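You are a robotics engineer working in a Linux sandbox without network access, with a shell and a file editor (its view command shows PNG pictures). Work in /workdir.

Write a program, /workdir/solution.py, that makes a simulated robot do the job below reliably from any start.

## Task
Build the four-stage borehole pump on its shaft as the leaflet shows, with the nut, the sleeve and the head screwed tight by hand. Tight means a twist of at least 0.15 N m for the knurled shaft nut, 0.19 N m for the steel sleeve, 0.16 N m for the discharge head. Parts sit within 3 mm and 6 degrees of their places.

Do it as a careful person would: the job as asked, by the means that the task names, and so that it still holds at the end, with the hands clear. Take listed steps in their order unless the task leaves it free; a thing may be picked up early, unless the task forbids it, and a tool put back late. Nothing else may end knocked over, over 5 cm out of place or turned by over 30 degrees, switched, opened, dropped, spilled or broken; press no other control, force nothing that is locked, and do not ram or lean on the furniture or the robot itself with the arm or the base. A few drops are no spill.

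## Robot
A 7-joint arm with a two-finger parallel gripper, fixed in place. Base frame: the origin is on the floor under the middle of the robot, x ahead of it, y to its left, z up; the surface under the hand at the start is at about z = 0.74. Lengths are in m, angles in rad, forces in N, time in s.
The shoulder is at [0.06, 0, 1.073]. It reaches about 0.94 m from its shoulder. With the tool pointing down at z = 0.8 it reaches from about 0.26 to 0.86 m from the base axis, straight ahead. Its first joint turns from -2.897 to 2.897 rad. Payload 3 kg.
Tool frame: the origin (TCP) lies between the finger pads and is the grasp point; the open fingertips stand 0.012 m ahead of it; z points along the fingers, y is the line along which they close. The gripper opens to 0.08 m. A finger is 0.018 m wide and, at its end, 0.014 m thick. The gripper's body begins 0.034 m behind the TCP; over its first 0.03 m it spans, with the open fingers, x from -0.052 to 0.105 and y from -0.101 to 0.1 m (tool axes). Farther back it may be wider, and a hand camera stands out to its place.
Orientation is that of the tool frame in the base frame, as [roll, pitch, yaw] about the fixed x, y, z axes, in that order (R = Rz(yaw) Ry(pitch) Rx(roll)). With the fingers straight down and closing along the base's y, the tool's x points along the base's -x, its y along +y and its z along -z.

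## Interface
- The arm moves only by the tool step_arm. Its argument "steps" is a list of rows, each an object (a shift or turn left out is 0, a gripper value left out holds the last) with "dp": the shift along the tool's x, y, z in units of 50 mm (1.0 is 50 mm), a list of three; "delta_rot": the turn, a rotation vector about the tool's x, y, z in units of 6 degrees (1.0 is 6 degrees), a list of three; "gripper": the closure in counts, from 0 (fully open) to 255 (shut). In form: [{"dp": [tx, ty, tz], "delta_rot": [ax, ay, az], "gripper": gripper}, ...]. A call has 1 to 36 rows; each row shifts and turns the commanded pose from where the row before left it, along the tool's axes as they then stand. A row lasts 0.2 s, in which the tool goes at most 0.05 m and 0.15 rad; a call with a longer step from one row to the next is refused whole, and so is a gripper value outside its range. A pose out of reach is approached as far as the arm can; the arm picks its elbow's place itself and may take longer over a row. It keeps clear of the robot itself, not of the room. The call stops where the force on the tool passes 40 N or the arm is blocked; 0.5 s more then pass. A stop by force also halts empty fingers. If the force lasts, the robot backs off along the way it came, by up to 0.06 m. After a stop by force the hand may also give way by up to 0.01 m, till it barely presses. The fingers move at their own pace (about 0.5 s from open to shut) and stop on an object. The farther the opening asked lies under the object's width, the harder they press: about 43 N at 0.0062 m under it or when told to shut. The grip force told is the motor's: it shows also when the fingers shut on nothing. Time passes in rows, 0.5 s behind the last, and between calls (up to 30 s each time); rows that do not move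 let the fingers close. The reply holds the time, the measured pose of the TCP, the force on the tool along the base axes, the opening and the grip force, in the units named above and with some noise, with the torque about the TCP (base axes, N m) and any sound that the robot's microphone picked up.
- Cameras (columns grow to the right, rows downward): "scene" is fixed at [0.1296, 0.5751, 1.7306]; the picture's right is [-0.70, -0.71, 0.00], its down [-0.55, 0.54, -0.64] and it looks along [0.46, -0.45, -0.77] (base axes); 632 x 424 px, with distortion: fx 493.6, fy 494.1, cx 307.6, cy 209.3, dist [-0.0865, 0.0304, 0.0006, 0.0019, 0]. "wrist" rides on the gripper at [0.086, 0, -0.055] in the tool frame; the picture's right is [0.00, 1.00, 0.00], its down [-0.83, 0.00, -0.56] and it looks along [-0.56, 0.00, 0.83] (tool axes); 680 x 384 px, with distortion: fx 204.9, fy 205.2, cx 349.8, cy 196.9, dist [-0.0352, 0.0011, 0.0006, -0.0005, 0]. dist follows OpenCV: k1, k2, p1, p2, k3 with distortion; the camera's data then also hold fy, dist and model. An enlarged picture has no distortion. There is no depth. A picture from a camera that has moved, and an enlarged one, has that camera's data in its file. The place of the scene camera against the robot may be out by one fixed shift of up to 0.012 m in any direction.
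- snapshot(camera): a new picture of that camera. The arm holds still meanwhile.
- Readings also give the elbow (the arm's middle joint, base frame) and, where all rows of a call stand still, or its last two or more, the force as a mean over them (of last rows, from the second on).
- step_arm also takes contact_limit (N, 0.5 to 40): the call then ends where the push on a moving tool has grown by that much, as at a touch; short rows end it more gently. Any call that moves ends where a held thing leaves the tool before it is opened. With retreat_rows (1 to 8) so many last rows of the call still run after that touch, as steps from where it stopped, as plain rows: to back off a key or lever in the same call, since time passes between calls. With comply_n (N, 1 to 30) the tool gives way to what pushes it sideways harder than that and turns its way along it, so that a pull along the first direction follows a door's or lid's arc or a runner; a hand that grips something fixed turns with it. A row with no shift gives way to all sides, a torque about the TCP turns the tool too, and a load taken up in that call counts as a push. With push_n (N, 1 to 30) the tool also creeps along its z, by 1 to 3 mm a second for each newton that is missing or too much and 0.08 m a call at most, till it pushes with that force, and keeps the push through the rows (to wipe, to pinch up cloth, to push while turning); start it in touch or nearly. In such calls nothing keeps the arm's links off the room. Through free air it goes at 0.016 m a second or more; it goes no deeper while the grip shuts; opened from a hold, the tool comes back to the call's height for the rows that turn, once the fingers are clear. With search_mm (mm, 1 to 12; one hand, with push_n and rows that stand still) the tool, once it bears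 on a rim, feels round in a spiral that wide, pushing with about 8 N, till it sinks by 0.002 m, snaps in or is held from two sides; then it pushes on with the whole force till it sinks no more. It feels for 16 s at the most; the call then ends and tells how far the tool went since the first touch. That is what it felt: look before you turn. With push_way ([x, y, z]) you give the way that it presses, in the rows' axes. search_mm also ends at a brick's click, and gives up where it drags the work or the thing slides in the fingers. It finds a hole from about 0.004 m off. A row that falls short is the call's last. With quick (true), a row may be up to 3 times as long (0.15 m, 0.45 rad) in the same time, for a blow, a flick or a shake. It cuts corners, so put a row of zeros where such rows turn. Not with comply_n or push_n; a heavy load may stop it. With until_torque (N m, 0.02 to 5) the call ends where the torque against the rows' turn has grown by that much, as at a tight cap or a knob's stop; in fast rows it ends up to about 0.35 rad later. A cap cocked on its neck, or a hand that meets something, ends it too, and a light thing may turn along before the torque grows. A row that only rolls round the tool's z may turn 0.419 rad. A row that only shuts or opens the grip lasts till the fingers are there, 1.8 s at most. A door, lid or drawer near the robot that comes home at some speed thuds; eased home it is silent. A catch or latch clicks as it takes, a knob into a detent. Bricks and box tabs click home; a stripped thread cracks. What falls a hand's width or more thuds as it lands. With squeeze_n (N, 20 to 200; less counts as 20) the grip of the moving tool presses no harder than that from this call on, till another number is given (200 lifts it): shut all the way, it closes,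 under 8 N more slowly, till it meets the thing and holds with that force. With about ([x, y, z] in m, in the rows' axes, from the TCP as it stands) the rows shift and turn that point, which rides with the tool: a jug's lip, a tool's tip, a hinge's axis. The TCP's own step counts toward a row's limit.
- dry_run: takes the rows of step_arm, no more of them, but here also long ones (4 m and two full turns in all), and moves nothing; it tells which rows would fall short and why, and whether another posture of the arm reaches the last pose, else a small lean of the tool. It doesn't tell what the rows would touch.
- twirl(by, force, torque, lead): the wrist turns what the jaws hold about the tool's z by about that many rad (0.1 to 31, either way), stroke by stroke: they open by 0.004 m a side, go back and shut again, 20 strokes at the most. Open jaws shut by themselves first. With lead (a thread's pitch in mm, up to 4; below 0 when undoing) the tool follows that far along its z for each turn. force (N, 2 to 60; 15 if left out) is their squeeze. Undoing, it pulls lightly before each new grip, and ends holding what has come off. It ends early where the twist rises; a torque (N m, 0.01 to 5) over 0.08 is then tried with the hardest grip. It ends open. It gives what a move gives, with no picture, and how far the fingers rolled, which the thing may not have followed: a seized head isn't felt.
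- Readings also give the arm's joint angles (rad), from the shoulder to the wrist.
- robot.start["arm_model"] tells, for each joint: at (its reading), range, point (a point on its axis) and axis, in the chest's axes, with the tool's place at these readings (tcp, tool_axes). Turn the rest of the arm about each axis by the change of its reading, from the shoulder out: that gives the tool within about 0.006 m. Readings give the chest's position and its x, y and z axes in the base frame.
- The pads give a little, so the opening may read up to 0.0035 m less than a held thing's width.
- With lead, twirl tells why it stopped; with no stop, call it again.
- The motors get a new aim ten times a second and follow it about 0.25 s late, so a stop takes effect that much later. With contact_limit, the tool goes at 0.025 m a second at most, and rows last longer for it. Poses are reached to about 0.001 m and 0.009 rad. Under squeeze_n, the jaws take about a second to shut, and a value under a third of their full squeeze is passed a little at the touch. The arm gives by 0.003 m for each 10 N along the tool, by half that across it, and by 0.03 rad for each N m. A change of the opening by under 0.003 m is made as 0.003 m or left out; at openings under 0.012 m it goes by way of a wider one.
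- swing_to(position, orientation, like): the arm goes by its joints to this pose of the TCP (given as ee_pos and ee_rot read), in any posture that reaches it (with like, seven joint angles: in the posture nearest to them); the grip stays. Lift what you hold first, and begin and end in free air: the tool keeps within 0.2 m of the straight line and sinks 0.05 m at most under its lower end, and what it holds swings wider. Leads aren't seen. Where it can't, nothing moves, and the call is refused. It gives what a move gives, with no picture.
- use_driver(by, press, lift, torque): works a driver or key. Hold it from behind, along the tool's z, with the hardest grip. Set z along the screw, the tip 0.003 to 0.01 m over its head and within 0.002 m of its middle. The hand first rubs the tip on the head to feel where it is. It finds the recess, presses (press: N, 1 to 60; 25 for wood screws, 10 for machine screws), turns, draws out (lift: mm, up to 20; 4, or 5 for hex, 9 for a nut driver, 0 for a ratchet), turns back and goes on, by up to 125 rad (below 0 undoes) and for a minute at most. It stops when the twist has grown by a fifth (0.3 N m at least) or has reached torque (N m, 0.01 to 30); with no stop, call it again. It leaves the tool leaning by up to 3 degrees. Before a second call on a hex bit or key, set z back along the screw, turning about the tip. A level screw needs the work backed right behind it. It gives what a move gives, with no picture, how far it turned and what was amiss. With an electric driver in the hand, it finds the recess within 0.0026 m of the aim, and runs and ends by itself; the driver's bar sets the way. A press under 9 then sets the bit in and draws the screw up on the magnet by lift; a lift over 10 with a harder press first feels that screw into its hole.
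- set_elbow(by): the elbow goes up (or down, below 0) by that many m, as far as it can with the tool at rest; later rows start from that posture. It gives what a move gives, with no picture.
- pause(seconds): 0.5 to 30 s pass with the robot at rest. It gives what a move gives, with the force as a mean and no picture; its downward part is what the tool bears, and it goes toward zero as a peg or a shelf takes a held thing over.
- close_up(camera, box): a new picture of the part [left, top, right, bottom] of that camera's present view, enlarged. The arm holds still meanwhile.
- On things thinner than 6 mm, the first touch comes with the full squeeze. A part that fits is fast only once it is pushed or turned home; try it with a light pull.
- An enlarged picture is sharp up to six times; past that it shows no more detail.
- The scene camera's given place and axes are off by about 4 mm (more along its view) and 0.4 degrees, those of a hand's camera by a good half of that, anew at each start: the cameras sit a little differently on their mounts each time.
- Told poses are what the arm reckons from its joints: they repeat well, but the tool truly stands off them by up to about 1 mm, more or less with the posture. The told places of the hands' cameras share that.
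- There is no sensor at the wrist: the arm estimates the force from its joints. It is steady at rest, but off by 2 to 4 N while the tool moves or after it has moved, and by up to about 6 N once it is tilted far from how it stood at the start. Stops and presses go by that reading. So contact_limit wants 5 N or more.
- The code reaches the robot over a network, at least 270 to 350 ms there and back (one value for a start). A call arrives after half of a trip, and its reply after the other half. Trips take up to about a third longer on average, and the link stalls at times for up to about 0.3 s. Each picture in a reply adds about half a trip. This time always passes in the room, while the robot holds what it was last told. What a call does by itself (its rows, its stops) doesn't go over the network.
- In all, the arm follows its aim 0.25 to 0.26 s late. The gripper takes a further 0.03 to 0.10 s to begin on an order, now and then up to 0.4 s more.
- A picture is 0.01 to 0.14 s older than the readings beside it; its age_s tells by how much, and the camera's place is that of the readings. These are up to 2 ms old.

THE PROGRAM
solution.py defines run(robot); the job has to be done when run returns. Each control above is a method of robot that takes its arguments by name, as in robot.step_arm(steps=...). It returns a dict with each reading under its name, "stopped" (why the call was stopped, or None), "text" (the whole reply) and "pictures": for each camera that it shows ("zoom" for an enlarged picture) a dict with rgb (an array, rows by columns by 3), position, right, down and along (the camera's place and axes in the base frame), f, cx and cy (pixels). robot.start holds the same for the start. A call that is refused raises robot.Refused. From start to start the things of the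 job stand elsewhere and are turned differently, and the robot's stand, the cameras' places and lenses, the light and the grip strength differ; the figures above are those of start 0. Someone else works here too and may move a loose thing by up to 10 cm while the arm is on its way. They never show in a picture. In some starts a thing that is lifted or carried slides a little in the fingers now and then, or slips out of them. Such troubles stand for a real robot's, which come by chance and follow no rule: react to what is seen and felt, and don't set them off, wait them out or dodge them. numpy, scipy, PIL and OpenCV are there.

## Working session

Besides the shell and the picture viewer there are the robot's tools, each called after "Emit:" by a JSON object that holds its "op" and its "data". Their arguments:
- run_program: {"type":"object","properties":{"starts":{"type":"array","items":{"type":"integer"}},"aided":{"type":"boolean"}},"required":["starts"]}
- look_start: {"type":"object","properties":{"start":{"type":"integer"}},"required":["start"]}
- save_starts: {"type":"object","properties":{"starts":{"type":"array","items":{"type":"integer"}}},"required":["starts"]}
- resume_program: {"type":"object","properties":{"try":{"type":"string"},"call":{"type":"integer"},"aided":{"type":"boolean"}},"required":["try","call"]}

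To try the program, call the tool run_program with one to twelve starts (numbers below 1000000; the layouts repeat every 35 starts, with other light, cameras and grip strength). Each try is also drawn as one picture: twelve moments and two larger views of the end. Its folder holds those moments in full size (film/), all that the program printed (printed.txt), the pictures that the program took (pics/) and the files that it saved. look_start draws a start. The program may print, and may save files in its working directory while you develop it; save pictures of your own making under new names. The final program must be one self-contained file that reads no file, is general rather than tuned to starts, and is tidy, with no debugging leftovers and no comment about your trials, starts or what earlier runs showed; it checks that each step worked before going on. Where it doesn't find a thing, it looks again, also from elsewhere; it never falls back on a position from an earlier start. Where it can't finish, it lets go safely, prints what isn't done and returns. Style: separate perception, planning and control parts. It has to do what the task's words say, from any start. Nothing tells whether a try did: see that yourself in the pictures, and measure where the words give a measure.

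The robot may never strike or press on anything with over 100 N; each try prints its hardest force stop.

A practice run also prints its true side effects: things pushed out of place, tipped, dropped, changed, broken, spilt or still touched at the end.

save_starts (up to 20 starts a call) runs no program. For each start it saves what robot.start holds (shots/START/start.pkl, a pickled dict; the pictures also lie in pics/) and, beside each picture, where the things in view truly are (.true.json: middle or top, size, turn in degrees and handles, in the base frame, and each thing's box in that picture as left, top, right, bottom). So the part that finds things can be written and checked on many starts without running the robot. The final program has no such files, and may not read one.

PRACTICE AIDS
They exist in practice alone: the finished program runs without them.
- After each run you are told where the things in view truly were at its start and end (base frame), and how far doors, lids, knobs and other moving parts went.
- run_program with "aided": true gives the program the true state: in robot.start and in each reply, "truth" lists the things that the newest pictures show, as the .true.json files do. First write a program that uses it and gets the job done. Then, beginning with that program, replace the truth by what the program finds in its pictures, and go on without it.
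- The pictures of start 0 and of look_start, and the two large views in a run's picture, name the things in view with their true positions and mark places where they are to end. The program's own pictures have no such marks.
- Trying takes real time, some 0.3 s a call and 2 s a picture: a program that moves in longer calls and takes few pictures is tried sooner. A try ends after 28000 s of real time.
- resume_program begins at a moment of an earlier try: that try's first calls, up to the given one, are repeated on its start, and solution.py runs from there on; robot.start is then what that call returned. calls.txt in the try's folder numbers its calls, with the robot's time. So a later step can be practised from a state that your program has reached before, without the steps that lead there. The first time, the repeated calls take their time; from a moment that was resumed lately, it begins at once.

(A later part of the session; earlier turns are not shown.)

```bash
cd /workdir; cat dev/src/40_survey.py dev/src/50_measure.py
```

```text
# ======================================================================================
# Perception: colour survey of the bench
# ======================================================================================

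def tones(rgb):
    """Per pixel, in logarithms: red over green, blue over green, brightness."""
    log = cv2.GaussianBlur(np.log(rgb.astype(np.float32) + 8), (0, 0), 0.7)
    return np.dstack([log[..., 0] - log[..., 1], log[..., 2] - log[..., 1], log.mean(axis=2)])


def colour_masks(tone):
    """Sorts tones, taken relative to the bench top's, into the colours of the job."""
    red, blue, bright = np.moveaxis(tone, -1, 0)
    grey = (red + blue > 0.065) & (np.abs(red - 0.07) < 0.12) & (np.abs(blue - 0.1) < 0.14)
    warm = (blue < -0.2) & (red > 0.08) & (red < 0.6)
    return {"bench": (np.hypot(red, blue) < 0.05) & (bright > -0.7) & (bright < 0.45),
            "red": (red > 0.4) & (blue > -0.3),
            "blue": blue - red > 0.6,
            "brass": warm,
            "yellow": warm & (blue < -0.7) & (bright > -0.3),
            "grey": grey | (bright > 0.55) | (bright < -1.2),
            "dark": grey & (bright < -0.25) & (blue > red),
            "pale": grey & (bright > -0.35) & (red > blue + 0.02),
            "steel": grey & (bright > -0.25) & (red < blue + 0.025) | (bright > 0.65)}


def disc(radius):
    return cv2.getStructuringElement(cv2.MORPH_ELLIPSE, (int(radius) * 2 + 1,) * 2)


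def mean_under(kernel, values):
    return cv2.filter2D(values.astype(np.float32), -1, kernel / np.float32(kernel.sum()),
                        borderType=cv2.BORDER_CONSTANT)


def grown(mask, radius):
    return cv2.dilate(mask.astype(np.uint8), disc(radius)) > 0


def square_grid(half, step):
    axis = np.arange(-round(half / step), round(half / step) + 1) * step
    return np.array([[x, y, 0] for x in axis for y in axis])


class Patch:
    """A square piece of the bench as one view shows it, redrawn as if from straight above."""
    CELL = 2 * MM
    HEIGHT = TABLE_Z + 10 * MM

    def __init__(self, view, centre, half):
        self.view = view
        axis = np.arange(-half, half, self.CELL)
        x, y = np.meshgrid(centre[0] + axis, centre[1] + axis, indexing="ij")
        self.points = np.dstack([x, y, np.full(x.shape, self.HEIGHT)])
        self.in_view = view.shows(self.points)
        tone = sample(tones(view.rgb), view.project(self.points))
        tone -= self._bench_tone(tone)
        for _ in range(2):
            bare = (colour_masks(tone)["bench"] & self.in_view).astype(np.float32)
            tone -= cv2.GaussianBlur(tone * bare[..., None], (0, 0), 20) / (
                cv2.GaussianBlur(bare, (0, 0), 20)[..., None] + 0.02)
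        self.masks = {name: mask & self.in_view for name, mask in colour_masks(tone).items()}
        self.masks["open"] = self.in_view.copy()

    def _bench_tone(self, tone):
        """The commonest tone among the greenest third of the patch."""
        values = tone[self.in_view] if self.in_view.any() else np.zeros((1, 3), np.float32)
        values = values[::max(1, len(values) // 20000)]
        tint = values[:, :2].max(axis=1)
        common = np.median(values[tint <= np.percentile(tint, 35)], axis=0)
        for _ in range(4):
            alike = np.hypot(*(values - common)[:, :2].T) < 0.04
            common = np.median(values[alike], axis=0) if alike.any() else common
        return common

    def cells_of(self, points):
        """The cells (row, column) in which these points are seen."""
        eye = self.view.pose.p
        depth = np.maximum(eye[2] - points[..., 2:], 0.02)
        shadow = eye + (points - eye) * (eye[2] - self.HEIGHT) / depth
        return np.round((shadow - self.points[0, 0])[..., :2] / self.CELL).astype(np.int32)

    def point_at(self, cell, z):
        """The point at height z that is seen in this cell."""
        eye = self.view.pose.p
        point = self.points[0, 0] + np.array([cell[0], cell[1], 0]) * self.CELL
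        return eye + (point - eye) * (eye[2] - z) / (eye[2] - self.HEIGHT)

    def cover_of(self, corners):
        """The cells that the convex body with these corners covers in the view."""
        hull = cv2.convexHull(np.ascontiguousarray(self.cells_of(corners)[:, ::-1]))
        return cv2.fillConvexPoly(np.zeros(self.in_view.shape, np.uint8), hull, 1) > 0

    def blank(self, cells):
        for mask in self.masks.values():
            mask &= ~cells

    def blank_surroundings(self):
        """Leaves out what is not bench top and is too large for a part or runs out of view."""
        other = cv2.morphologyEx((self.masks["open"] & ~self.masks["bench"]).astype(np.uint8),
                                 cv2.MORPH_OPEN, disc(2))
        count, labels, stats, _ = cv2.connectedComponentsWithStats(other)
        unwanted = np.hypot(stats[:, 2], stats[:, 3]) * self.CELL > 0.4
        unwanted[np.unique(labels[grown(~np.pad(self.in_view[1:-1, 1:-1], 1), 3)])] = True
        unwanted[0] = False
        self.blank(grown(unwanted[labels], 2))

    def spots(self, colour, radius, least):
        """The cells in which a round spot of this colour and size lies, the best first."""
        mask, radius = self.masks[colour], radius / self.CELL
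        ring = disc(1.35 * radius + 5)
        ring -= np.pad(disc(1.35 * radius + 1), 4)
        score = cv2.GaussianBlur(mean_under(disc(radius), mask) - 0.8 * mean_under(ring, mask), (0, 0), 1.5)
        cells = np.argwhere((score == cv2.dilate(score, disc(radius))) & (score > least))
        return sorted(cells, key=lambda cell: -score[tuple(cell)])


def find_stand(patch):
    """The rough place of a blue plate with a brass middle; None if there is none."""
    blue, brass = patch.masks["blue"], patch.masks["brass"]
    score = (np.minimum(mean_under(disc(30), blue), 0.5) * np.minimum(mean_under(disc(26), brass), 0.15)
             * mean_under(disc(28), blue | brass) * (mean_under(disc(70), patch.masks["bench"]) > 0.35))
    if score.max() < 0.015:
        return None
    return patch.point_at(np.unravel_index(score.argmax(), score.shape), TABLE_Z + 12 * MM)


LEAFLET_HALF_WIDTH, LEAFLET_DEPTH, LEAFLET_HEIGHT = 0.205, 0.145, 0.265


def leaflet_points(across, up):
    """Points of the leaflet's leaning face; its frame sits on its foot, x pointing backwards."""
    across, up = (g.ravel() for g in np.meshgrid(across, up))
    return np.c_[up * LEAFLET_DEPTH, across * LEAFLET_HALF_WIDTH, up * LEAFLET_HEIGHT]


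def find_leaflet(views, stand):
    """The leaflet's pose, from the large pale sheet near the stand; None if there is none."""
    sheets = []
    for view in views:
        tone = tones(view.rgb)
        around = view.project(prism(stand, 0.11, 0, sides=90))
        tone -= np.median(sample(tone, around[view.in_frame(around)]), axis=0)
        paper = (colour_masks(tone)["pale"] & (tone[..., 2] > 0.1)).astype(np.float32)
        sheets.append(cv2.GaussianBlur(paper, (0, 0), 1.5))
    foot = np.linspace(-0.9, 0.9, 9)
    inside = np.vstack([leaflet_points([-0.95, -0.5, 0, 0.5, 0.95], np.linspace(0.1, 0.95, 6)),
                        leaflet_points(foot, [0.035])])
    outside = np.vstack([leaflet_points([-1.07, 1.07], np.linspace(0.05, 0.9, 6)),
                         leaflet_points(foot, [0]) - [0.015, 0, 0]])

    def paper_share(points):
        return np.mean([sample(s, v.project(points)).mean(axis=1) for v, s in zip(views, sheets)], axis=0)

    def best_of(places, yaws):
        scores = np.array([paper_share(places[:, None] + inside @ rot_z(yaw).T)
                           - paper_share(places[:, None] + outside @ rot_z(yaw).T) for yaw in yaws])
        i, j = np.unravel_index(scores.argmax(), scores.shape)
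        return scores[i, j], yaws[i], places[j]

    away = heading(stand.p - SHOULDER)
    score, yaw, place = best_of(stand.p + 0.25 * level(away) + square_grid(0.24, 0.016),
                                away + np.arange(-64, 65, 8) * DEG)
    score, yaw, place = best_of(place + square_grid(0.03, 0.004), yaw + np.arange(-8, 9, 2) * DEG)
    return Pose(place, rot_z(yaw)) if score > 0.15 else None


def find_standing_sleeve(patch):
    """The sleeve on its end. Its wall mirrors the bench; only its rim shows, as a thin ring."""
    top = TABLE_Z + SLEEVE_SHAPE.height
    eye = patch.view.pose.p[2]
    radius = 0.027 / patch.CELL * (eye - patch.HEIGHT) / (eye - top)
    steel = patch.masks["steel"]
    size = int(radius) + 8

    def on_ring(ring_radius, mask):
        ring = cv2.circle(np.zeros((2 * size + 1,) * 2, np.uint8), (size, size), round(ring_radius), 1)
        return mean_under(ring, mask)

    score = on_ring(radius, grown(steel, 1)) - on_ring(radius - 6, steel) - on_ring(radius + 6, steel)
    if score.max() < 0.65:
        return None
    return Thing(SLEEVE, standing_at(patch.point_at(np.unravel_index(score.argmax(), score.shape), top)))


def find_lying_sleeve(patch):
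    """The sleeve on its side, where its outline best covers steel; None if there is none."""
    steel, grey = patch.masks["steel"], patch.masks["grey"] | patch.masks["steel"]
    density = mean_under(disc(18), steel)
    if density.max() < 0.25:
        return None
    rough, reach = np.array(np.unravel_index(density.argmax(), density.shape)), 60
    place = patch.point_at(rough, TABLE_Z + SLEEVE_SHAPE.radius)

    def around(mask, half):
        return np.pad(mask, half)[rough[0]:rough[0] + 2 * half + 1, rough[1]:rough[1] + 2 * half + 1]

    steel, grey, bench = (around(m, 2 * reach) for m in (steel, grey, patch.masks["bench"]))
    best = (0.42, None)
    for yaw in np.arange(0, 180, 4) * DEG:
        pose = resting_at(SLEEVE_SHAPE, place, yaw, 90 * DEG)
        outline = around(patch.cover_of(prism(pose, SLEEVE_SHAPE.radius, SLEEVE_SHAPE.height)), reach)
        border = grown(outline, 5) & ~outline
        score = mean_under(outline, 0.3 * steel + 0.7 * grey - 0.3 * bench) - 0.3 * mean_under(border, grey)
        cell = np.array(np.unravel_index(score.argmax(), score.shape))
        if score.max() > best[0]:
            centre = patch.point_at(rough + cell - 2 * reach, TABLE_Z + SLEEVE_SHAPE.radius)
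            best = score.max(), Thing(SLEEVE, resting_at(SLEEVE_SHAPE, centre, yaw, 90 * DEG))
    return best[1]


def find_things(patch):
    """The loose parts in a patch, by colour and size. Each is blanked once it is found."""
    things = []

    def take(thing):
        things.append(thing)
        patch.blank(grown(patch.cover_of(thing.outline()), 2))

    sleeve = find_standing_sleeve(patch) or find_lying_sleeve(patch)
    if sleeve:
        take(sleeve)
    for kind, least in ((SEAT, 0.4), (VALVE, 0.48), (HEAD, 0.55), (BOWL, 0.4), (IMPELLER, 0.36),
                        (VALVE, 0.3), (NUT, 0.36), (BUSH, 0.33)):
        for cell in patch.spots(kind.colour, kind.shape.radius, least):
            if patch.masks["open"][tuple(cell)]:
                take(Thing(kind, standing_at(patch.point_at(cell, TABLE_Z + 0.45 * kind.shape.height))))
    return things


class Bench:
    """What is known of the bench: the stand, the leaflet, the loose parts, the bare top."""
    HALF = 0.66
    STEEPEST_VIEW = 48 * DEG

    def __init__(self, stand, leaflet):
        self.stand, self.leaflet = stand, leaflet
        self.middle = stand.p.copy()
        self.stack_top = TABLE_Z + 53 * MM
        self.things = []
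        self.top = None

    def update(self, view):
        """Takes in a wide view: adds what it shows and forgets what has left its place."""
        patch = Patch(view, self.middle, self.HALF)
        eye = view.pose.p
        steep = np.linalg.norm((patch.points - eye)[..., :2], axis=-1) < (
            (eye[2] - TABLE_Z) * np.tan(self.STEEPEST_VIEW))
        bare = patch.masks["bench"] & steep
        self.top = bare if self.top is None else self.top | bare
        self.things = [t for t in self.things if not self._is_bare(patch, bare, t)]

        patch.blank(patch.cover_of(prism(self.stand, 0.033, self.stack_top - TABLE_Z + 0.003)))
        patch.blank(patch.cover_of(prism(self.stand, 0.008, SHAFT_TOP - TABLE_Z + 0.003)))
        patch.masks["blue"] &= ~patch.cover_of(prism(self.stand, 0.086, 0.008, 4, 45 * DEG))
        if self.leaflet:
            patch.blank(patch.cover_of(self.leaflet.apply(np.vstack([
                leaflet_points([-1.05, 1.05], [-0.03, 1.03]), [[0.21, 0.215, 0], [0.21, -0.215, 0]]]))))
        patch.blank_surroundings()
        for thing in find_things(patch):
            cell = np.clip(patch.cells_of(thing.centre), 0, len(steep) - 1)
            if steep[tuple(cell)]:
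                self.note(thing)

    @staticmethod
    def _is_bare(patch, bare, thing):
        shape = thing.kind.shape
        top = thing.centre + abs(thing.pose.R[2, 2]) * shape.height / 2 * UP
        cover = patch.cover_of(prism(Pose(top), shape.radius, 0))
        return cover.any() and bare[cover].mean() > 0.87

    def note(self, thing):
        """Records a thing in place of any that were believed to be where it is."""
        self.things = [t for t in self.things if gap(t.centre, thing.centre) > 0.8 * (
            t.kind.shape.radius + thing.kind.shape.radius)] + [thing]

    def forget(self, thing):
        self.things = [t for t in self.things if t is not thing]

    def with_only(self, things, stack_top=None):
        """The bench as it would be with just these things, and the pump built up so high."""
        other = copy.copy(self)
        other.things, other.stack_top = things, stack_top or self.stack_top
        return other

    def edge_distance(self, points):
        """How far these points lie inside the part of the bench top that has been seen."""
        solid = cv2.morphologyEx(np.pad(self.top, 60).astype(np.uint8), cv2.MORPH_CLOSE, disc(18))
        count, labels, stats, _ = cv2.connectedComponentsWithStats(1 - solid)
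        solid |= (stats[:, cv2.CC_STAT_AREA] * Patch.CELL ** 2 < 0.05)[labels]
        depth = cv2.distanceTransform(solid, cv2.DIST_L2, 3) * Patch.CELL
        return sample(depth, ((points - self.middle)[..., 1::-1] + self.HALF) / Patch.CELL + 60)


# ======================================================================================
# Perception: exact poses from enlarged pictures
# ======================================================================================

GOOD_FIT, SURE_FIT = 0.6, 0.8
NO_SHIFT = np.zeros((1, 3))


def fit_quality(views, shape, pose):
    return float(np.mean([edge_scores(v, shape, pose, NO_SHIFT, 1.5)[0] for v in views]))


def best_shifts(view, shape, poses, shifts, blur):
    """Each pose at its best shift, the best of them first."""
    scored = []
    for pose in poses:
        scores = edge_scores(view, shape, pose, shifts, blur)
        scored.append((scores.max(), pose.shifted(shifts[scores.argmax()])))
    return [pose for _, pose in sorted(scored, key=lambda s: -s[0])]


def refine(view, shape, guesses, spread, axes=np.eye(3), pivot=None, widths=SEARCH_WIDTHS):
    """Fits the shape, starting from each guess; returns the best pose and its quality.
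    `spread` holds three shifts along and three turns about `axes`, through `pivot`."""
    results = []
    for guess in guesses:
        frame = Pose(guess.apply(UP * shape.height / 2) if pivot is None else pivot, axes)
        local = frame.inverse() @ guess

        def place(numbers):
            return frame @ Pose(numbers[:3], rot(numbers[3:])) @ local

        pose = place(fit_edges([view], shape, place, np.zeros(6), np.maximum(spread, 1e-6), widths))
        results.append((pose, fit_quality([view], shape, pose)))
    return max(results, key=lambda r: r[1])


def turned(pose, angles):
    return [pose @ Pose(np.zeros(3), rot_z(a)) for a in angles]


def locate_stand(view, rough):
    """The stand's pose near a rough place, and the quality of the fit."""
    step = 2.5 / view.scale_at(rough)
    guesses = best_shifts(view, STAND_SHAPE, turned(standing_at(rough), np.arange(0, 90, 5) * DEG),
                          square_grid(0.025, step), 2.5)
    return refine(view, STAND_SHAPE, guesses[:2], [0.003, 0.003, 0, 0, 0, 0.05])


def calibrate(overviews, tip_views, stand):
    """From views evenly spread round the stand: its exact pose, how the camera sits on the
    hand, and the quality of the fit in the worst overview."""
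    views = overviews + tip_views

    def place(numbers):
        for view in views:
            view.set_mount(numbers[3:])
        return standing_at(numbers, numbers[2])

    place(np.zeros(9))
    seen = [best_shifts(view, STAND_SHAPE, [stand], square_grid(0.016, 0.0008), 2.5)[0].p for view in overviews]
    middle = np.mean(seen, axis=0)
    shift = np.mean([(middle - point) @ view.told.R for view, point in zip(overviews, seen)], axis=0)
    numbers = [*middle[:2], heading(stand.R[:, 0]), *shift, 0, 0, 0]
    for used, widths in ((overviews, (12, 8, 5, 3)), (views, (12, 8, 5, 3, 2.5))):
        numbers = fit_edges(used, STAND_SHAPE, place, numbers, [0.005, 0.005, 0.05, *[0.003] * 3, *[0.004] * 3], widths)
    stand = place(numbers)
    return stand, numbers[3:], min(fit_quality([view], STAND_SHAPE, stand) for view in overviews)


def shaft_yaw(views, stand):
    """The heading of a corner of the shaft's hexagon."""
    yaws = np.arange(0, 60, 2) * DEG
    scores = [fit_quality(views, SHAFT_SHAPE, standing_at(stand.p, yaw)) for yaw in yaws]
    return fit_edges(views, SHAFT_SHAPE, lambda n: standing_at(stand.p, n[0]),
                     [yaws[np.argmax(scores)]], [0.05], widths=(3, 2.5))[0]


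def spun(kind, poses):
    """These poses, with each turn of the part's hexagon if it has one."""
    return [p for pose in poses for p in turned(pose, np.arange(-30, 30, 10) * DEG if kind.hexagon else [0])]


def locate_near(view, thing, reach):
    """The thing's pose within `reach` of where it is believed to be, and the fit's quality."""
    kind, middle = thing.kind, Pose(thing.centre)
    shifts = square_grid(reach, max(2.5 / view.scale_at(thing.centre), reach / 50))
    swings = [0] if thing.on_end else np.arange(-9, 10, 3) * DEG
    poses = [pose @ middle.inverse() @ thing.pose for pose in turned(middle, swings)]
    guesses = best_shifts(view, kind.shape, spun(kind, poses), shifts, 2.5)[:3]
    return refine(view, kind.shape, guesses, [0.003, 0.003, 0, 0, 0, 0.1 * (kind.hexagon or not thing.on_end)])


def locate_resting(view, kind, point, lean, reach):
    """The pose of a part that rests near a point at this lean, whichever way it points."""
    shape = kind.shape
    yaws = [0] if lean in (0, 180) else np.arange(0, 180 if kind.even else 360, 10) * DEG
    poses = [resting_at(shape, point, yaw, lean * DEG) for yaw in yaws]
    if len(poses) > 1:
        poses = best_shifts(view, shape, poses, square_grid(reach, 5 / view.scale_at(point)), 4.0)[:4]
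        reach = 0.003
    return max((locate_near(view, Thing(kind, pose), reach) for pose in poses), key=lambda fit: fit[1])


def recognise(view, believed, kinds, reach):
    """What is really near a thing's believed place: a part of one of these kinds, standing or
    tipped over. None if nothing fits."""
    def judged(kind, pose, quality):
        thing = Thing(kind, pose)
        if thing.upright and kind.top_mark:
            quality = min(quality, fit_quality([view], kind.top_mark, pose) + 0.1)
        return thing, quality - 0.06 * (not thing.on_end)

    def at_rest(kind, lean):
        ray = believed.centre - view.pose.p
        middle = resting_at(kind.shape, believed.centre, 0, lean * DEG).apply(UP * kind.shape.height / 2)
        point = view.pose.p + ray * (middle[2] - view.pose.p[2]) / ray[2]
        return judged(kind, *locate_resting(view, kind, point, lean, reach))

    fits = [judged(believed.kind, *locate_near(view, believed, reach))]
    for on_end, kind in itertools.product((True, False), kinds):
        fits += [at_rest(kind, lean) for lean in kind.rests
                 if (lean % 180 == 0) == on_end and not (kind.even and lean == 180)]
        if max(quality for _, quality in fits) > SURE_FIT:
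            break
    thing, quality = max(fits, key=lambda fit: fit[1])
    log("  look", thing.kind.name, thing.centre, (thing.centre - believed.centre)[:2] / MM, round(lean_of(thing.pose.R) / DEG), [round(q, 2) for _, q in fits])  #dbg
    return thing if quality > GOOD_FIT else None


def locate_in_hand(view, tool, thing):
    """The pose of a held thing, which may have slid between the pads, and the fit's quality.
    It is taken to have pivoted too only where that fits clearly better."""
    shape, local = thing.kind.shape, tool.inverse() @ thing.pose
    shifts = square_grid(0.012, 0.0007)[:, [0, 2, 1]] @ tool.R.T

    def fit(guesses, play):
        spread = [0.002, 0.0007, 0.002, 0.004, play, 0.04 * thing.kind.hexagon]
        pose, _ = refine(view, shape, guesses, spread, tool.R, tool.p)
        sight = unit(pose.apply(shape.height * UP) - view.pose.p)
        depths = [pose.shifted(depth * sight) for depth in np.arange(-4, 5) * MM]
        return refine(view, shape, depths, spread, tool.R, tool.p, widths=(2,))

    slid = fit([thing.pose] + best_shifts(view, shape, [thing.pose], shifts, 3.0), 0.01)
    poses = [tool @ Pose(np.zeros(3), rot([0, a, 0])) @ local for a in np.arange(-24, 25, 4) * DEG]
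    pivoted = fit(best_shifts(view, shape, poses, shifts, 3.0)[:3], 0.03)
    return pivoted if pivoted[1] > slid[1] + 0.05 else slid


def locate_on_pump(view, kind, axis, play, lowest, highest):
    """The pose of a part within `play` of the pump's axis, its foot between two heights, and
    the quality of the fit."""
    shape = kind.shape
    poses = turned(axis.at_height(lowest), np.arange(0, 60 if kind is HEAD else 1, 6) * DEG)
    heights = np.arange(0, highest - lowest, 0.0007)[:, None] * UP
    shifts = (heights[:, None] + square_grid(play, 0.001)).reshape(-1, 3)
    sideways = max(play / 2, 0.0003)
    pose, quality = refine(view, shape, best_shifts(view, shape, poses, shifts, 2.0)[:2],
                           [sideways, sideways, 0.002, 0.02, 0.02, 0.05 if kind.hexagon else 0])
    return pose, quality * (pose.p[2] > lowest)
```

```bash
cd /workdir; cat dev/src/60_plan.py dev/src/70_arm.py
```

```text
# ======================================================================================
# Planning: reach, clearance, grasps, free places
# ======================================================================================

DOWN = np.diag([-1.0, 1.0, -1.0])
ROLL_RANGE = (-1.75, 3.3)
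UPPER_ARM, FOREARM, WRIST_OFFSET, FLANGE, LINK_RADIUS = 0.3266, 0.3928, 0.088, 0.2072, 0.053
FOREARM_KINK, WRIST_REACH = 0.212, 0.714
TRAVEL_Z = 1.0
LEAST_ROOM = 0.003
ROW_SHIFT, ROW_TURN = 0.042, 0.135


def tool_pose(bearing, radius, z, tilt_x=0.0, tilt_y=0.0, roll=0.0):
    """A tool pose in the arm's own terms: its place about the shoulder's vertical, its tilt
    about the outward and the sideways axis, and its roll (0: camera towards the robot)."""
    return Pose(np.array([*(SHOULDER + radius * level(bearing))[:2], z]),
                rot_z(bearing) @ rot([tilt_x, tilt_y, 0]) @ rot_z(roll) @ DOWN)


def arm_terms(pose):
    """The inverse of tool_pose."""
    bearing = heading(pose.p - SHOULDER)
    R = rot_z(-bearing) @ pose.R @ DOWN
    tilt = unit(np.cross(UP, R[:, 2])) * lean_of(R)
    middle = np.mean(ROLL_RANGE)
    roll = middle + wrap(heading((rot(-tilt) @ R)[:, 0]) - middle)
    return np.array([bearing, gap(pose.p, SHOULDER), pose.p[2], tilt[0], tilt[1], roll])


def path_along(corners, pace):
    """Poses, one a row, that ease the tool along a chain of arm terms."""
    fine = np.vstack([np.linspace(a, b, 8, endpoint=False) for a, b in zip(corners, corners[1:])] + [corners[-1]])
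    steps = steps_between([tool_pose(*terms) for terms in fine])
    rows = np.cumsum([0] + [max(np.linalg.norm(s.p) / ROW_SHIFT, np.linalg.norm(rotvec(s.R)) / ROW_TURN, 1e-9)
                            for s in steps]) / pace
    count = 1 if rows[-1] < 0.25 else int(rows[-1]) + 3
    speeds = np.minimum(np.minimum(np.arange(count) + 1, count - np.arange(count)), 3)
    return [tool_pose(*(np.interp(row, rows, column) for column in fine.T))
            for row in rows[-1] * np.cumsum(speeds) / speeds.sum()]


def steps_between(poses):
    return [a.inverse() @ b for a, b in zip(poses, poses[1:])]


def tool_over(point, z, roll=0.0):
    """The tool pointing down over a point, or as near to that as the arm reaches."""
    return tool_pose(heading(point - SHOULDER), np.clip(gap(point, SHOULDER), 0.32, 0.75), z, roll=roll)


def posture(tool):
    """The arm with its elbow up: the wrist, the axis on which it bends, the forearm's direction,
    and the sine of the angle by which the tool is bent back over the forearm."""
    along = tool.R[:, 2]
    flange = tool.p - FLANGE * along
    wrist = flange - WRIST_OFFSET * level(heading(flange - SHOULDER))
    for _ in range(4):
        span, side = np.linalg.norm(wrist - SHOULDER), level(heading(wrist - SHOULDER) + np.pi / 2)
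        dip = np.arccos(min((span ** 2 + FOREARM ** 2 - UPPER_ARM ** 2) / (2 * span * FOREARM), 1))
        forearm = rot((dip + FOREARM_KINK) * side) @ (wrist - SHOULDER) / span
        bend = np.cross(forearm, along)
        hinge = unit(bend * (1 if bend @ side > -abs(along @ side) else -1) + 0.1 * side)
        wrist = flange + WRIST_OFFSET * unit(np.cross(hinge, along))
    return wrist, hinge, forearm, -bend @ side


def within_reach(pose):
    _, radius, _, _, _, roll = arm_terms(pose)
    wrist, _, _, bent_back = posture(pose)
    return (np.linalg.norm(wrist - SHOULDER) < WRIST_REACH and bent_back < 0.3 and ROLL_RANGE[0] < roll < ROLL_RANGE[1]
            and min(radius, gap(pose.p - FLANGE * pose.R[:, 2], SHOULDER)) > 0.25)


def box_points(low, high):
    """Points on the faces of a box, about a centimetre apart."""
    axes = [np.linspace(a, b, int((b - a) / 0.012) + 2) for a, b in zip(low, high)]
    grid = np.stack(np.meshgrid(*axes), axis=-1).reshape(-1, 3)
    return grid[(np.isclose(grid, low) | np.isclose(grid, high)).any(axis=1)]


PALM_POINTS = np.vstack([
    box_points([-0.027, -0.102, -0.055], [0.027, 0.102, -0.034]),
    box_points([-0.032, -0.102, -0.105], [0.032, 0.102, -0.06])[::2],
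    box_points([0.07, -0.018, -0.085], [0.107, 0.018, -0.046]),
    box_points([0.035, -0.006, -0.11], [0.07, 0.006, -0.075]),
    box_points([-0.053, -0.03, -0.085], [-0.03, 0.03, -0.046])])
WRIST_POINTS = np.vstack([prism(Pose(-z * UP), 0.068, 0, sides=12) for z in (0.13, 0.17, 0.21, 0.25, 0.29)])
BODY_POINTS = np.vstack([PALM_POINTS, WRIST_POINTS])


def finger_points(opening):
    section = [(0, 0.012), (0.007, 0.012), (0.014, 0.012), (0.015, 0.003), (0.017, -0.006),
               (0.023, -0.014), (0.028, -0.023), (0, 0), (0, -0.01)]
    return np.array([[x, side * (opening / 2 + y), z]
                     for y, z in section for x in (-0.009, 0, 0.009) for side in (-1, 1)])


def forearm_points(tool):
    """Middles of balls of LINK_RADIUS that cover the wrist's joints and the forearm, which
    passes the wrist on its left."""
    wrist, hinge, forearm, _ = posture(tool)
    balls = np.array([(-0.04, 0), (0, -0.003), (0, 0.04), (0, 0.085), (0.05, 0.08), (0.1, 0.07), (0.15, 0.055),
                      (0.2, 0.035), (0.21, -0.005), (0.26, 0)])
    return wrist + balls @ [-forearm, hinge]


def distance_to_cylinder(points, pose, radius, height):
    x, y, z = ((points - pose.p) @ pose.R).T
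    out, beyond = np.hypot(x, y) - radius, np.maximum(z - height, -z)
    return (np.hypot(np.maximum(out, 0), np.maximum(beyond, 0)) + np.minimum(np.maximum(out, beyond), 0)).min()


def distance_to_thing(points, thing):
    return distance_to_cylinder(points, thing.pose, thing.kind.shape.radius, thing.kind.shape.height)


def clearance(bench, points, but=None):
    """The least distance from these points to the stand, the leaflet and the loose parts."""
    x, y, z = bench.stand.inverse().apply(points).T
    distances = [np.max([np.abs(x) - 0.055, np.abs(y) - 0.055, z - 0.011], axis=0).min(),
                 distance_to_cylinder(points, bench.stand, 0.036, 0.017),
                 distance_to_cylinder(points, bench.stand, 0.029, bench.stack_top - TABLE_Z),
                 distance_to_cylinder(points, bench.stand, 0.005, SHAFT_TOP - TABLE_Z)]
    if bench.leaflet:
        x, y, z = bench.leaflet.inverse().apply(points).T
        face = (z * LEAFLET_DEPTH - x * LEAFLET_HEIGHT) / np.hypot(LEAFLET_DEPTH, LEAFLET_HEIGHT)
        distances.append(np.max([face, np.abs(y) - LEAFLET_HALF_WIDTH, z - LEAFLET_HEIGHT], axis=0).min() - 0.008)
    middle = points.mean(axis=0)
    return min(distances + [distance_to_thing(points, t) for t in bench.things
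                            if t is not but and gap(t.centre, middle) < 0.35])


def too_low_by(tool, opening=0.0):
    """How far the tool has to rise for fingertips, palm and wrist to keep clear of the bench."""
    lowest = min((points @ tool.R[2]).min() - margin for points, margin in (
        (finger_points(opening), 0.002), (PALM_POINTS, 0.005), (WRIST_POINTS, 0.028)))
    return max(TABLE_Z - tool.p[2] - lowest, 0.0)


def arm_room(bench, tool):
    """The room that the wrist and the forearm have with the tool at this pose."""
    points = forearm_points(tool)
    return min(clearance(bench, points), points[:, 2].min() - TABLE_Z) - LINK_RADIUS


def hand_room(bench, tool, opening, thing):
    """The room that the hand has at this pose, about a thing; 0 where it would touch."""
    body, fingers = tool.apply(BODY_POINTS), tool.apply(finger_points(opening))
    near_thing = min(distance_to_cylinder(body, thing.pose @ Pose(z0 * MM * UP), max(r0, r1) * MM, (z1 - z0) * MM)
                     for z0, z1, r0, r1, _ in thing.kind.shape.bodies)
    if too_low_by(tool, opening) > 1e-6 or near_thing < 0.0025:
        return 0.0
    return clearance(bench, np.vstack([body, fingers]), but=thing)


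def grasp_room(bench, tool, opening, thing, cautious):
    """The room that hand and arm have at a grasp and on the way to it. To be `cautious` is to
    allow for an elbow that does not stand quite where it is expected."""
    allowance = (0.005 + 0.02 * lean_of(DOWN @ tool.R)) * cautious
    return min(min(hand_room(bench, pose, opening, thing), arm_room(bench, pose) - allowance)
               for pose in (tool, backed_off(tool)))


def backed_off(tool):
    """Where the tool comes from on its way to a grasp, and goes to after it."""
    return tool.shifted(0.03 * UP - 0.025 * tool.R[:, 2])


def skyline(bench, points, margin):
    """The height of what may stand under these points, or within `margin` of that."""
    heights = np.full(len(points), TABLE_Z + 2 * HEAD_SHAPE.radius)
    towers = [(bench.stand.p, max(bench.stack_top, SHAFT_TOP))] + [
        (t.centre, t.outline()[:, 2].max()) for t in bench.things if t.kind is SLEEVE]
    for middle, top in towers:
        over = np.linalg.norm((points - middle)[:, :2], axis=1) < SLEEVE_SHAPE.radius + margin
        heights = np.maximum(heights, top * over)
    if bench.leaflet:
        x, y, _ = bench.leaflet.inverse().apply(points).T
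        face = TABLE_Z + LEAFLET_HEIGHT * np.minimum((x + margin) / LEAFLET_DEPTH, 1)
        heights = np.maximum(heights, face * (np.abs(y) < LEAFLET_HALF_WIDTH + margin))
    return heights


def passing_height(bench, tool, load):
    """The least height of the tool at which hand, load and forearm pass over everything."""
    hand = np.vstack([BODY_POINTS, finger_points(0.08)] + ([load.outline()] if load else []))
    return tool.p[2] + 0.011 + max((skyline(bench, points, size + 0.03) + size - points[:, 2]).max()
                                   for points, size in ((tool.apply(hand), 0), (forearm_points(tool), LINK_RADIUS)))


def plan_crossing(bench, start, goal, load, height=None):
    """Poses that lead across the bench, from over one set of arm terms to over another: at the
    height given, else high with an empty hand and no higher than need be with a load."""
    terms = np.linspace(start, goal, len(path_along([start, goal], 0.5)) + 1)
    if height:
        heights = np.full(len(terms), height)
    else:
        heights = np.array([passing_height(bench, tool_pose(*t).at_height(0.9), load) for t in terms])
        heights = np.maximum(maximum_filter1d(heights, 3), 0 if load else TRAVEL_Z)
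    heights[[0, -1]] = np.maximum(heights[[0, -1]], [start[2], goal[2]])
    terms[:, 2] = np.minimum(np.maximum.accumulate(heights), np.maximum.accumulate(heights[::-1])[::-1])
    return [tool_pose(*t) for t in terms]


def awkwardness(tool, roll):
    """How much the wrist has to do for a pose: rolling, and tilting, above all inwards."""
    _, _, _, tilt_x, tilt_y, needed = arm_terms(tool)
    return (0.1 * abs(needed - roll) + 0.4 * max(abs(needed - 0.6) - 1.8, 0)
            + 0.5 * np.hypot(tilt_x, tilt_y) + 0.6 * max(tilt_y, 0))


def ways_to_rest(load, either_end):
    """How a held thing can be put on the bench, the best way first: the cost, which grows with
    the lean that it will be left at, and the tool's pose for a place at the origin."""
    kind, axis, ways = load.kind, load.pose.R[:, 2], []
    for rest in kind.rests:
        left_at = min(rest, 180 - rest) if either_end else rest
        most = kind.rights_itself if left_at == 0 else 10
        for slack, side in itertools.product(range(-most, most + 1, 5), (1, -1)):
            pitch = wrap(side * (rest + slack) * DEG - np.arctan2(-axis[0], -axis[2]))
            if abs(pitch) > 100 * DEG or not 0 <= rest + slack <= 180:
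                continue
            R = DOWN @ rot([0, pitch, 0])
            part = load.moved(Pose(np.zeros(3), R))
            tool = Pose(-part.centre, R).at_height(TABLE_Z + kind.shape.depth_below(part.pose.R) - part.pose.p[2])
            fall = too_low_by(tool)
            if fall < min(0.012, 0.0005 * (kind.rights_itself + 2)):
                cost = 0.06 * left_at + 1.2 * abs(slack) / max(most, 5) + 0.5 * abs(pitch) + 100 * fall
                ways.append((cost, tool.shifted(fall * UP)))
    return sorted(ways, key=lambda way: way[0])


@dataclass
class Grasp:
    """A way to take a thing. Unless it is `straight`, it serves to turn or move the thing."""
    tool: Pose
    width: float
    opening: float
    straight: bool
    cost: float


def straight_grasps(thing):
    """Tool poses that take an upright thing along its axis; a hexagon by its flats."""
    turns = np.arange(0, 360, 60 if thing.kind.hexagon else 15)
    return [thing.pose @ Pose(thing.kind.grip_height * UP, rot_z(turn * DEG) @ DOWN) for turn in turns]


def slanted_grasps(thing, either_end):
    """Tool poses that take a thing across its axis, each with the cost of what it leads to."""
    kind, axis = thing.kind, thing.pose.R[:, 2]
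    frame = Pose(thing.pose.p, rot_z(heading(axis)) @ rot([0, lean_of(thing.pose.R), 0]))
    on_end, far = abs(axis[2]) > 0.95, gap(thing.centre, SHOULDER) > 0.8
    heights = [kind.grip_height] if thing.upright else np.array(kind.waists) * MM
    for height, pitch, spin in itertools.product(heights, range(-180, 180, 5), [0] if on_end else [0, -20, 20, -40, 40]):
        lever = 15 * abs(height - kind.shape.height / 2) * (kind is SLEEVE)
        for half_turn in (0,) if on_end else (0, 180):
            tool = frame @ Pose(height * UP, rot_z((spin + half_turn) * DEG) @ DOWN @ rot([0, pitch * DEG, 0]))
            lift = too_low_by(tool, 2 * kind.shape.radius + 0.018)
            off_pad = np.abs(lift * tool.R[2, ::2]) > ([0.003, 0.004] if thing.upright else [0.007, 0.0095])
            if tool.R[2, 2] > 0.01 or off_pad.any():
                continue
            tool = tool.shifted(lift * UP)
            for outcome, _ in ways_to_rest(thing.moved(tool.inverse()), either_end)[:1]:
                cost = 2 + outcome + lever + 60 * lift + 1.5 * abs(tool.R[2, 1])
                for turn in range(0, 360, 5 if far else 15) if on_end else (0,):
                    grasp = Pose(frame.p, rot_z(turn * DEG)) @ Pose(-frame.p) @ tool
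                    yield grasp, cost
                    if far and on_end and abs(pitch) >= 25:
                        yield grasp.shifted(-0.006 * level(heading(grasp.R[:, 2]))), cost + 1


def plan_grasps(bench, thing, roll, either_end, tight_ones=True):
    """Yields the grasps that lie within reach with hand and arm clear, the best first."""
    kind = thing.kind
    width = kind.width if thing.upright else 2 * kind.shape.radius

    def with_room(choices, straight, cautious):
        found = []
        for tool, cost in sorted(((t, c + awkwardness(t, roll)) for t, c in choices), key=lambda c: c[1]):
            if len(found) == 12:
                break
            if not (within_reach(tool) and within_reach(tool.at_height(TRAVEL_Z))):
                continue
            for margin in (0.018, 0.010):
                room = grasp_room(bench, tool, width + margin, thing, cautious)
                if room > LEAST_ROOM:
                    cramped = 120 * max(0.016 - room, 0) + 40 * (0.018 - margin)
                    found.append(Grasp(tool, width, width + margin, straight, cost + cramped))
                    break
        return sorted(found, key=lambda grasp: grasp.cost)

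    for cautious in (True, False) if tight_ones else (True,):
        if thing.upright:
            yield from with_room([(tool, 0) for tool in straight_grasps(thing)], True, cautious)
        yield from with_room(slanted_grasps(thing, either_end), False, cautious)


def can_grasp(bench, thing, tight_ones=True):
    return any(plan_grasps(bench, thing, 0.0, thing.kind.even, tight_ones))


def things_in_the_way(bench, thing):
    """The neighbours that keep the hand from the best grasp of a thing."""
    for grasp in plan_grasps(bench.with_only([thing]), thing, 0.0, thing.kind.even):
        return [other for other in bench.things if other is not thing and grasp_room(
            bench.with_only([other]), grasp.tool, grasp.opening, thing, False) < LEAST_ROOM + 0.005]
    return []


def free_places(bench, near):
    """Bare places on the bench that the pump does not hide, the roomiest and handiest first."""
    away = heading(bench.stand.p - SHOULDER)
    places = np.array([tool_pose(away + a, r, TABLE_Z).p
                       for r in np.arange(0.42, 0.73, 0.025) for a in np.arange(-60, 61, 3) * DEG])
    rated = []
    for place, inside in zip(places, bench.edge_distance(places)):
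        room = min(clearance(bench, place + np.outer([0.02, 0.1], UP)), inside - 0.03,
                   gap(place, bench.stand.p) - 0.1)
        behind, beside, _ = (place - bench.stand.p) @ rot_z(away)
        if room > 0.04 and (behind < 0 or abs(beside) > 0.17):
            far = max(gap(place, SHOULDER) - 0.56, 0)
            rated.append((gap(place, near) + 6 * max(0.13 - room, 0) + 3 * far, place))
    return [place for _, place in sorted(rated, key=lambda r: r[0])]


def plan_set_down(bench, load, either_end, near, roll):
    """Yields tool poses that put a held thing on a free place, as upright as it can be left."""
    places = free_places(bench, near)[:60]
    for _, resting in ways_to_rest(load, either_end)[:4]:
        for place in places:
            tools = [Pose(place * [1, 1, 0], rot_z(heading(place - SHOULDER) + turn)) @ resting
                     for turn in np.arange(0, 360, 30) * DEG]
            outward = level(heading(place - SHOULDER))
            for tool in sorted(tools, key=lambda t: awkwardness(t, roll) + abs(t.R @ load.pose.R[:, 2] @ outward)):
                thing = load.moved(tool)
                if (within_reach(tool) and within_reach(tool.at_height(TRAVEL_Z))
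                        and clearance(bench, thing.outline()) > 0.025
                        and min(clearance(bench, pose.apply(BODY_POINTS)) for pose in (tool, backed_off(tool))) > 0.02
                        and arm_room(bench, tool) > 0.03
                        and bench.edge_distance(tool.apply(-0.25 * UP[None]))[0] > 0):
                    yield tool


def plan_mounting(axis, load, roll):
    """The pose of the part on the pump's axis for which the tool needs to roll least."""
    step = 60 if load.kind is IMPELLER else 10
    poses = turned(axis, np.arange(0, 360, step) * DEG)
    wanted = np.clip(roll, -0.9, 2.4)
    return min(poses, key=lambda pose: abs(arm_terms(pose @ load.pose.inverse())[5] - wanted))


# ======================================================================================
# Control
# ======================================================================================

ROWS_PER_CALL = 36
GENTLE_SQUEEZE, FULL_SQUEEZE = 30, 200


def rows_through(poses):
    return [{"dp": (s.p / 0.05).tolist(), "delta_rot": (rotvec(s.R) / (6 * DEG)).tolist()}
            for s in steps_between(poses)]


def gripper_counts(opening):
    return int(round(np.clip(255 * (1 - opening / 0.08), 0, 255)))


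class Arm:
    """Moves the tool, works the fingers and takes pictures with the wrist camera.
    `load` is the thing in the fingers, with its pose in the tool's frame."""

    def __init__(self, robot):
        self.robot = robot
        self.mount = np.zeros(6)
        self.load = None
        self._read(robot.start)
        self._lens = self.snapshot()
        self._lens_pose = self.pose

    def _ask(self, control, **arguments):
        try:
            return getattr(self.robot, control)(**arguments)
        except self.robot.Refused as refusal:
            raise Trouble(f"the robot refused a call ({refusal})") from refusal

    def _read(self, reply):
        self.pose = Pose(np.array(reply["ee_pos"]), Rotation.from_euler("xyz", reply["ee_rot"]).as_matrix())
        self.opening, self.stopped = reply["opening"], reply["stopped"]
        self.joints = np.array(reply["joint angles"])
        self.terms = arm_terms(self.pose)
        self.terms[5] = wrap(self.terms[5] + self.joints[6]) - self.joints[6]
        self.reply = reply; self.force = np.array(reply["force"])  #dbg
        if self.stopped or reply.get("heard"): log("   !", (self.stopped or "")[:70], reply.get("heard"), self.pose.p, self.force, self.opening, self.joints if 'blocked' in (self.stopped or '') else '')  #dbg
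        if self.load and (self.opening < 0.004 or "left the tool" in (self.stopped or "")):
            raise Trouble(f"the {self.load.kind.name} slipped in the fingers")

    @property
    def roll(self):
        return self.terms[5]

    def _follow(self, goal, pace=1.0, opening=None, via=(), **options):
        rows = rows_through([self.pose] + path_along([self.terms, *map(arm_terms, [*via, goal])], pace))
        if opening is not None:
            rows[-min(len(rows), 6)]["gripper"] = gripper_counts(opening)
        for first in range(0, len(rows), ROWS_PER_CALL):
            self._read(self._ask("step_arm", steps=rows[first:first + ROWS_PER_CALL], **options))
            if self.stopped:
                break

    def is_at(self, goal, tolerance=0.006):
        miss = self.pose.inverse() @ goal
        return np.linalg.norm(miss.p) < tolerance and np.linalg.norm(rotvec(miss.R)) < 10 * tolerance

    def move(self, goal, pace=1.0, opening=None, via=()):
        """Goes to a pose through free air."""
        self._follow(goal, pace, opening, via)
        if not self.stopped and not self.is_at(goal) and self.is_at(goal, 0.04):
            self._follow(goal, pace)
        if self.stopped or not self.is_at(goal):
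            log("   short", self.terms, arm_terms(goal), self.reply["joint angles"])  #dbg
            raise Trouble("the arm did not get where it was sent")

    def reaches(self, goals):
        """Whether the joints allow a way through these poses."""
        path = path_along([self.terms, *map(arm_terms, goals)], 1.0)
        path = path[::-(len(path) // ROWS_PER_CALL + 1)][::-1]
        reply = self._ask("dry_run", steps=rows_through([self.pose] + path))
        if "would fall short" in reply: log("   dry", arm_terms(goals[-1]), reply["text"][:200])  #dbg
        return "would fall short" not in reply

    def straighten(self):
        """Brings the elbow back where it has wandered to the side; tells whether it had."""
        wandered = abs(self.joints[2]) > 0.7
        if wandered:
            bearing, radius, z, _, _, roll = self.terms
            self.move(tool_pose(bearing, np.clip(radius, 0.45, 0.68), max(z, 1.08), roll=np.clip(roll, -1.2, 2.4)))
            self._read(self._ask("swing_to", position=self.pose.p.tolist(),
                                 orientation=Rotation.from_matrix(self.pose.R).as_euler("xyz").tolist(),
                                 like=[bearing, 0.1, 0, 2.0, 0, 1.0, -self.roll]))
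            log("   swung", self.joints)  #dbg
        return wandered

    def raise_elbow(self):
        self._read(self._ask("set_elbow", by=0.3))
        log("   elbow", self.joints, self.reply["elbow"], self.reply["text"][:100])  #dbg

    def settle(self, goal, tolerance=0.0004):
        """Goes to a pose and corrects the small miss that friction in the joints leaves."""
        for _ in range(5):
            self._follow(goal, pace=0.5)
            if self.stopped or (gap(self.pose.p, goal.p) < tolerance and self.is_at(goal, 0.0012)):
                break
        log("   settle", (self.pose.p - goal.p) / MM, rotvec(self.pose.R @ goal.R.T) / DEG)  #dbg

    def feel(self, goal, limit=10):
        """Goes slowly towards a pose and stops at a touch; tells whether it got there."""
        self._follow(goal, pace=0.4, contact_limit=limit)
        log("   feel", (self.pose.p - goal.p) / MM, self.force)  #dbg
        return self.is_at(goal, 0.0025)

    def grip(self, thing, width):
        """Shuts the fingers gently on a thing, and then hard on a heavy one; tells whether they
        hold something of this width."""
        self.load = None
        self._read(self._ask("step_arm", steps=[{"gripper": 255}], squeeze_n=GENTLE_SQUEEZE))
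        if thing.kind.heavy or self.stopped:
            log("   grip first", self.opening, self.reply["finger_force"])  #dbg
            squeeze = FULL_SQUEEZE if thing.kind.heavy else GENTLE_SQUEEZE
            self._read(self._ask("step_arm", steps=[{"gripper": 255}] * 2, squeeze_n=squeeze))
        log("   grip", self.opening, self.reply["finger_force"])  #dbg
        if -0.005 < self.opening - width < 0.003 and not self.stopped:
            self.load = thing.moved(self.pose.inverse())
        return self.load is not None

    def still_holds(self):
        """Lets the fingers come to rest, and forgets the load if they are empty."""
        load, self.load = self.load, None
        if load:
            self._read(self._ask("step_arm", steps=[{"gripper": 255}]))
            self.load = load if self.opening > 0.004 else None
        return self.load is not None

    def release(self, margin=0.016):
        self.load = None
        self._read(self._ask("step_arm", steps=[{"gripper": gripper_counts(self.opening + margin)}]))

    def twirl(self, **options):
        """Turns what is between the fingers; tells whether the twist rose to the torque asked."""
        self._read(self._ask("twirl", **options))
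        log("   twirl", self.pose.p, self.opening, self.reply.get("fingers rolled"), self.reply.get("strokes"))  #dbg
        return "torque" in (self.stopped or "")

    def scene(self):
        return View(self._ask("snapshot", camera="scene")["pictures"]["scene"])

    def snapshot(self):
        picture = self._ask("snapshot", camera="wrist")["pictures"]["wrist"]
        return View(picture, self.mount, hand_screen(self.pose, self.opening))

    def close_up(self, point, radius):
        """An enlarged picture of what lies within `radius` of a point."""
        ball = point + radius * np.vstack([np.eye(3), -np.eye(3)])
        pixels = self._lens.project((self._lens_pose @ self.pose.inverse()).apply(ball))
        size = self._lens.size
        extent = size * np.clip((np.ptp(pixels, axis=0) / size).max(), 1 / 6, 1)
        corner = np.clip(pixels.mean(axis=0) - extent / 2, 0, size - extent)
        box = [int(v) for v in (*corner, *(corner + extent))]
        picture = self._ask("close_up", camera="wrist", box=box)["pictures"]["zoom"]
        return View(picture, self.mount, hand_screen(self.pose, self.opening))
```

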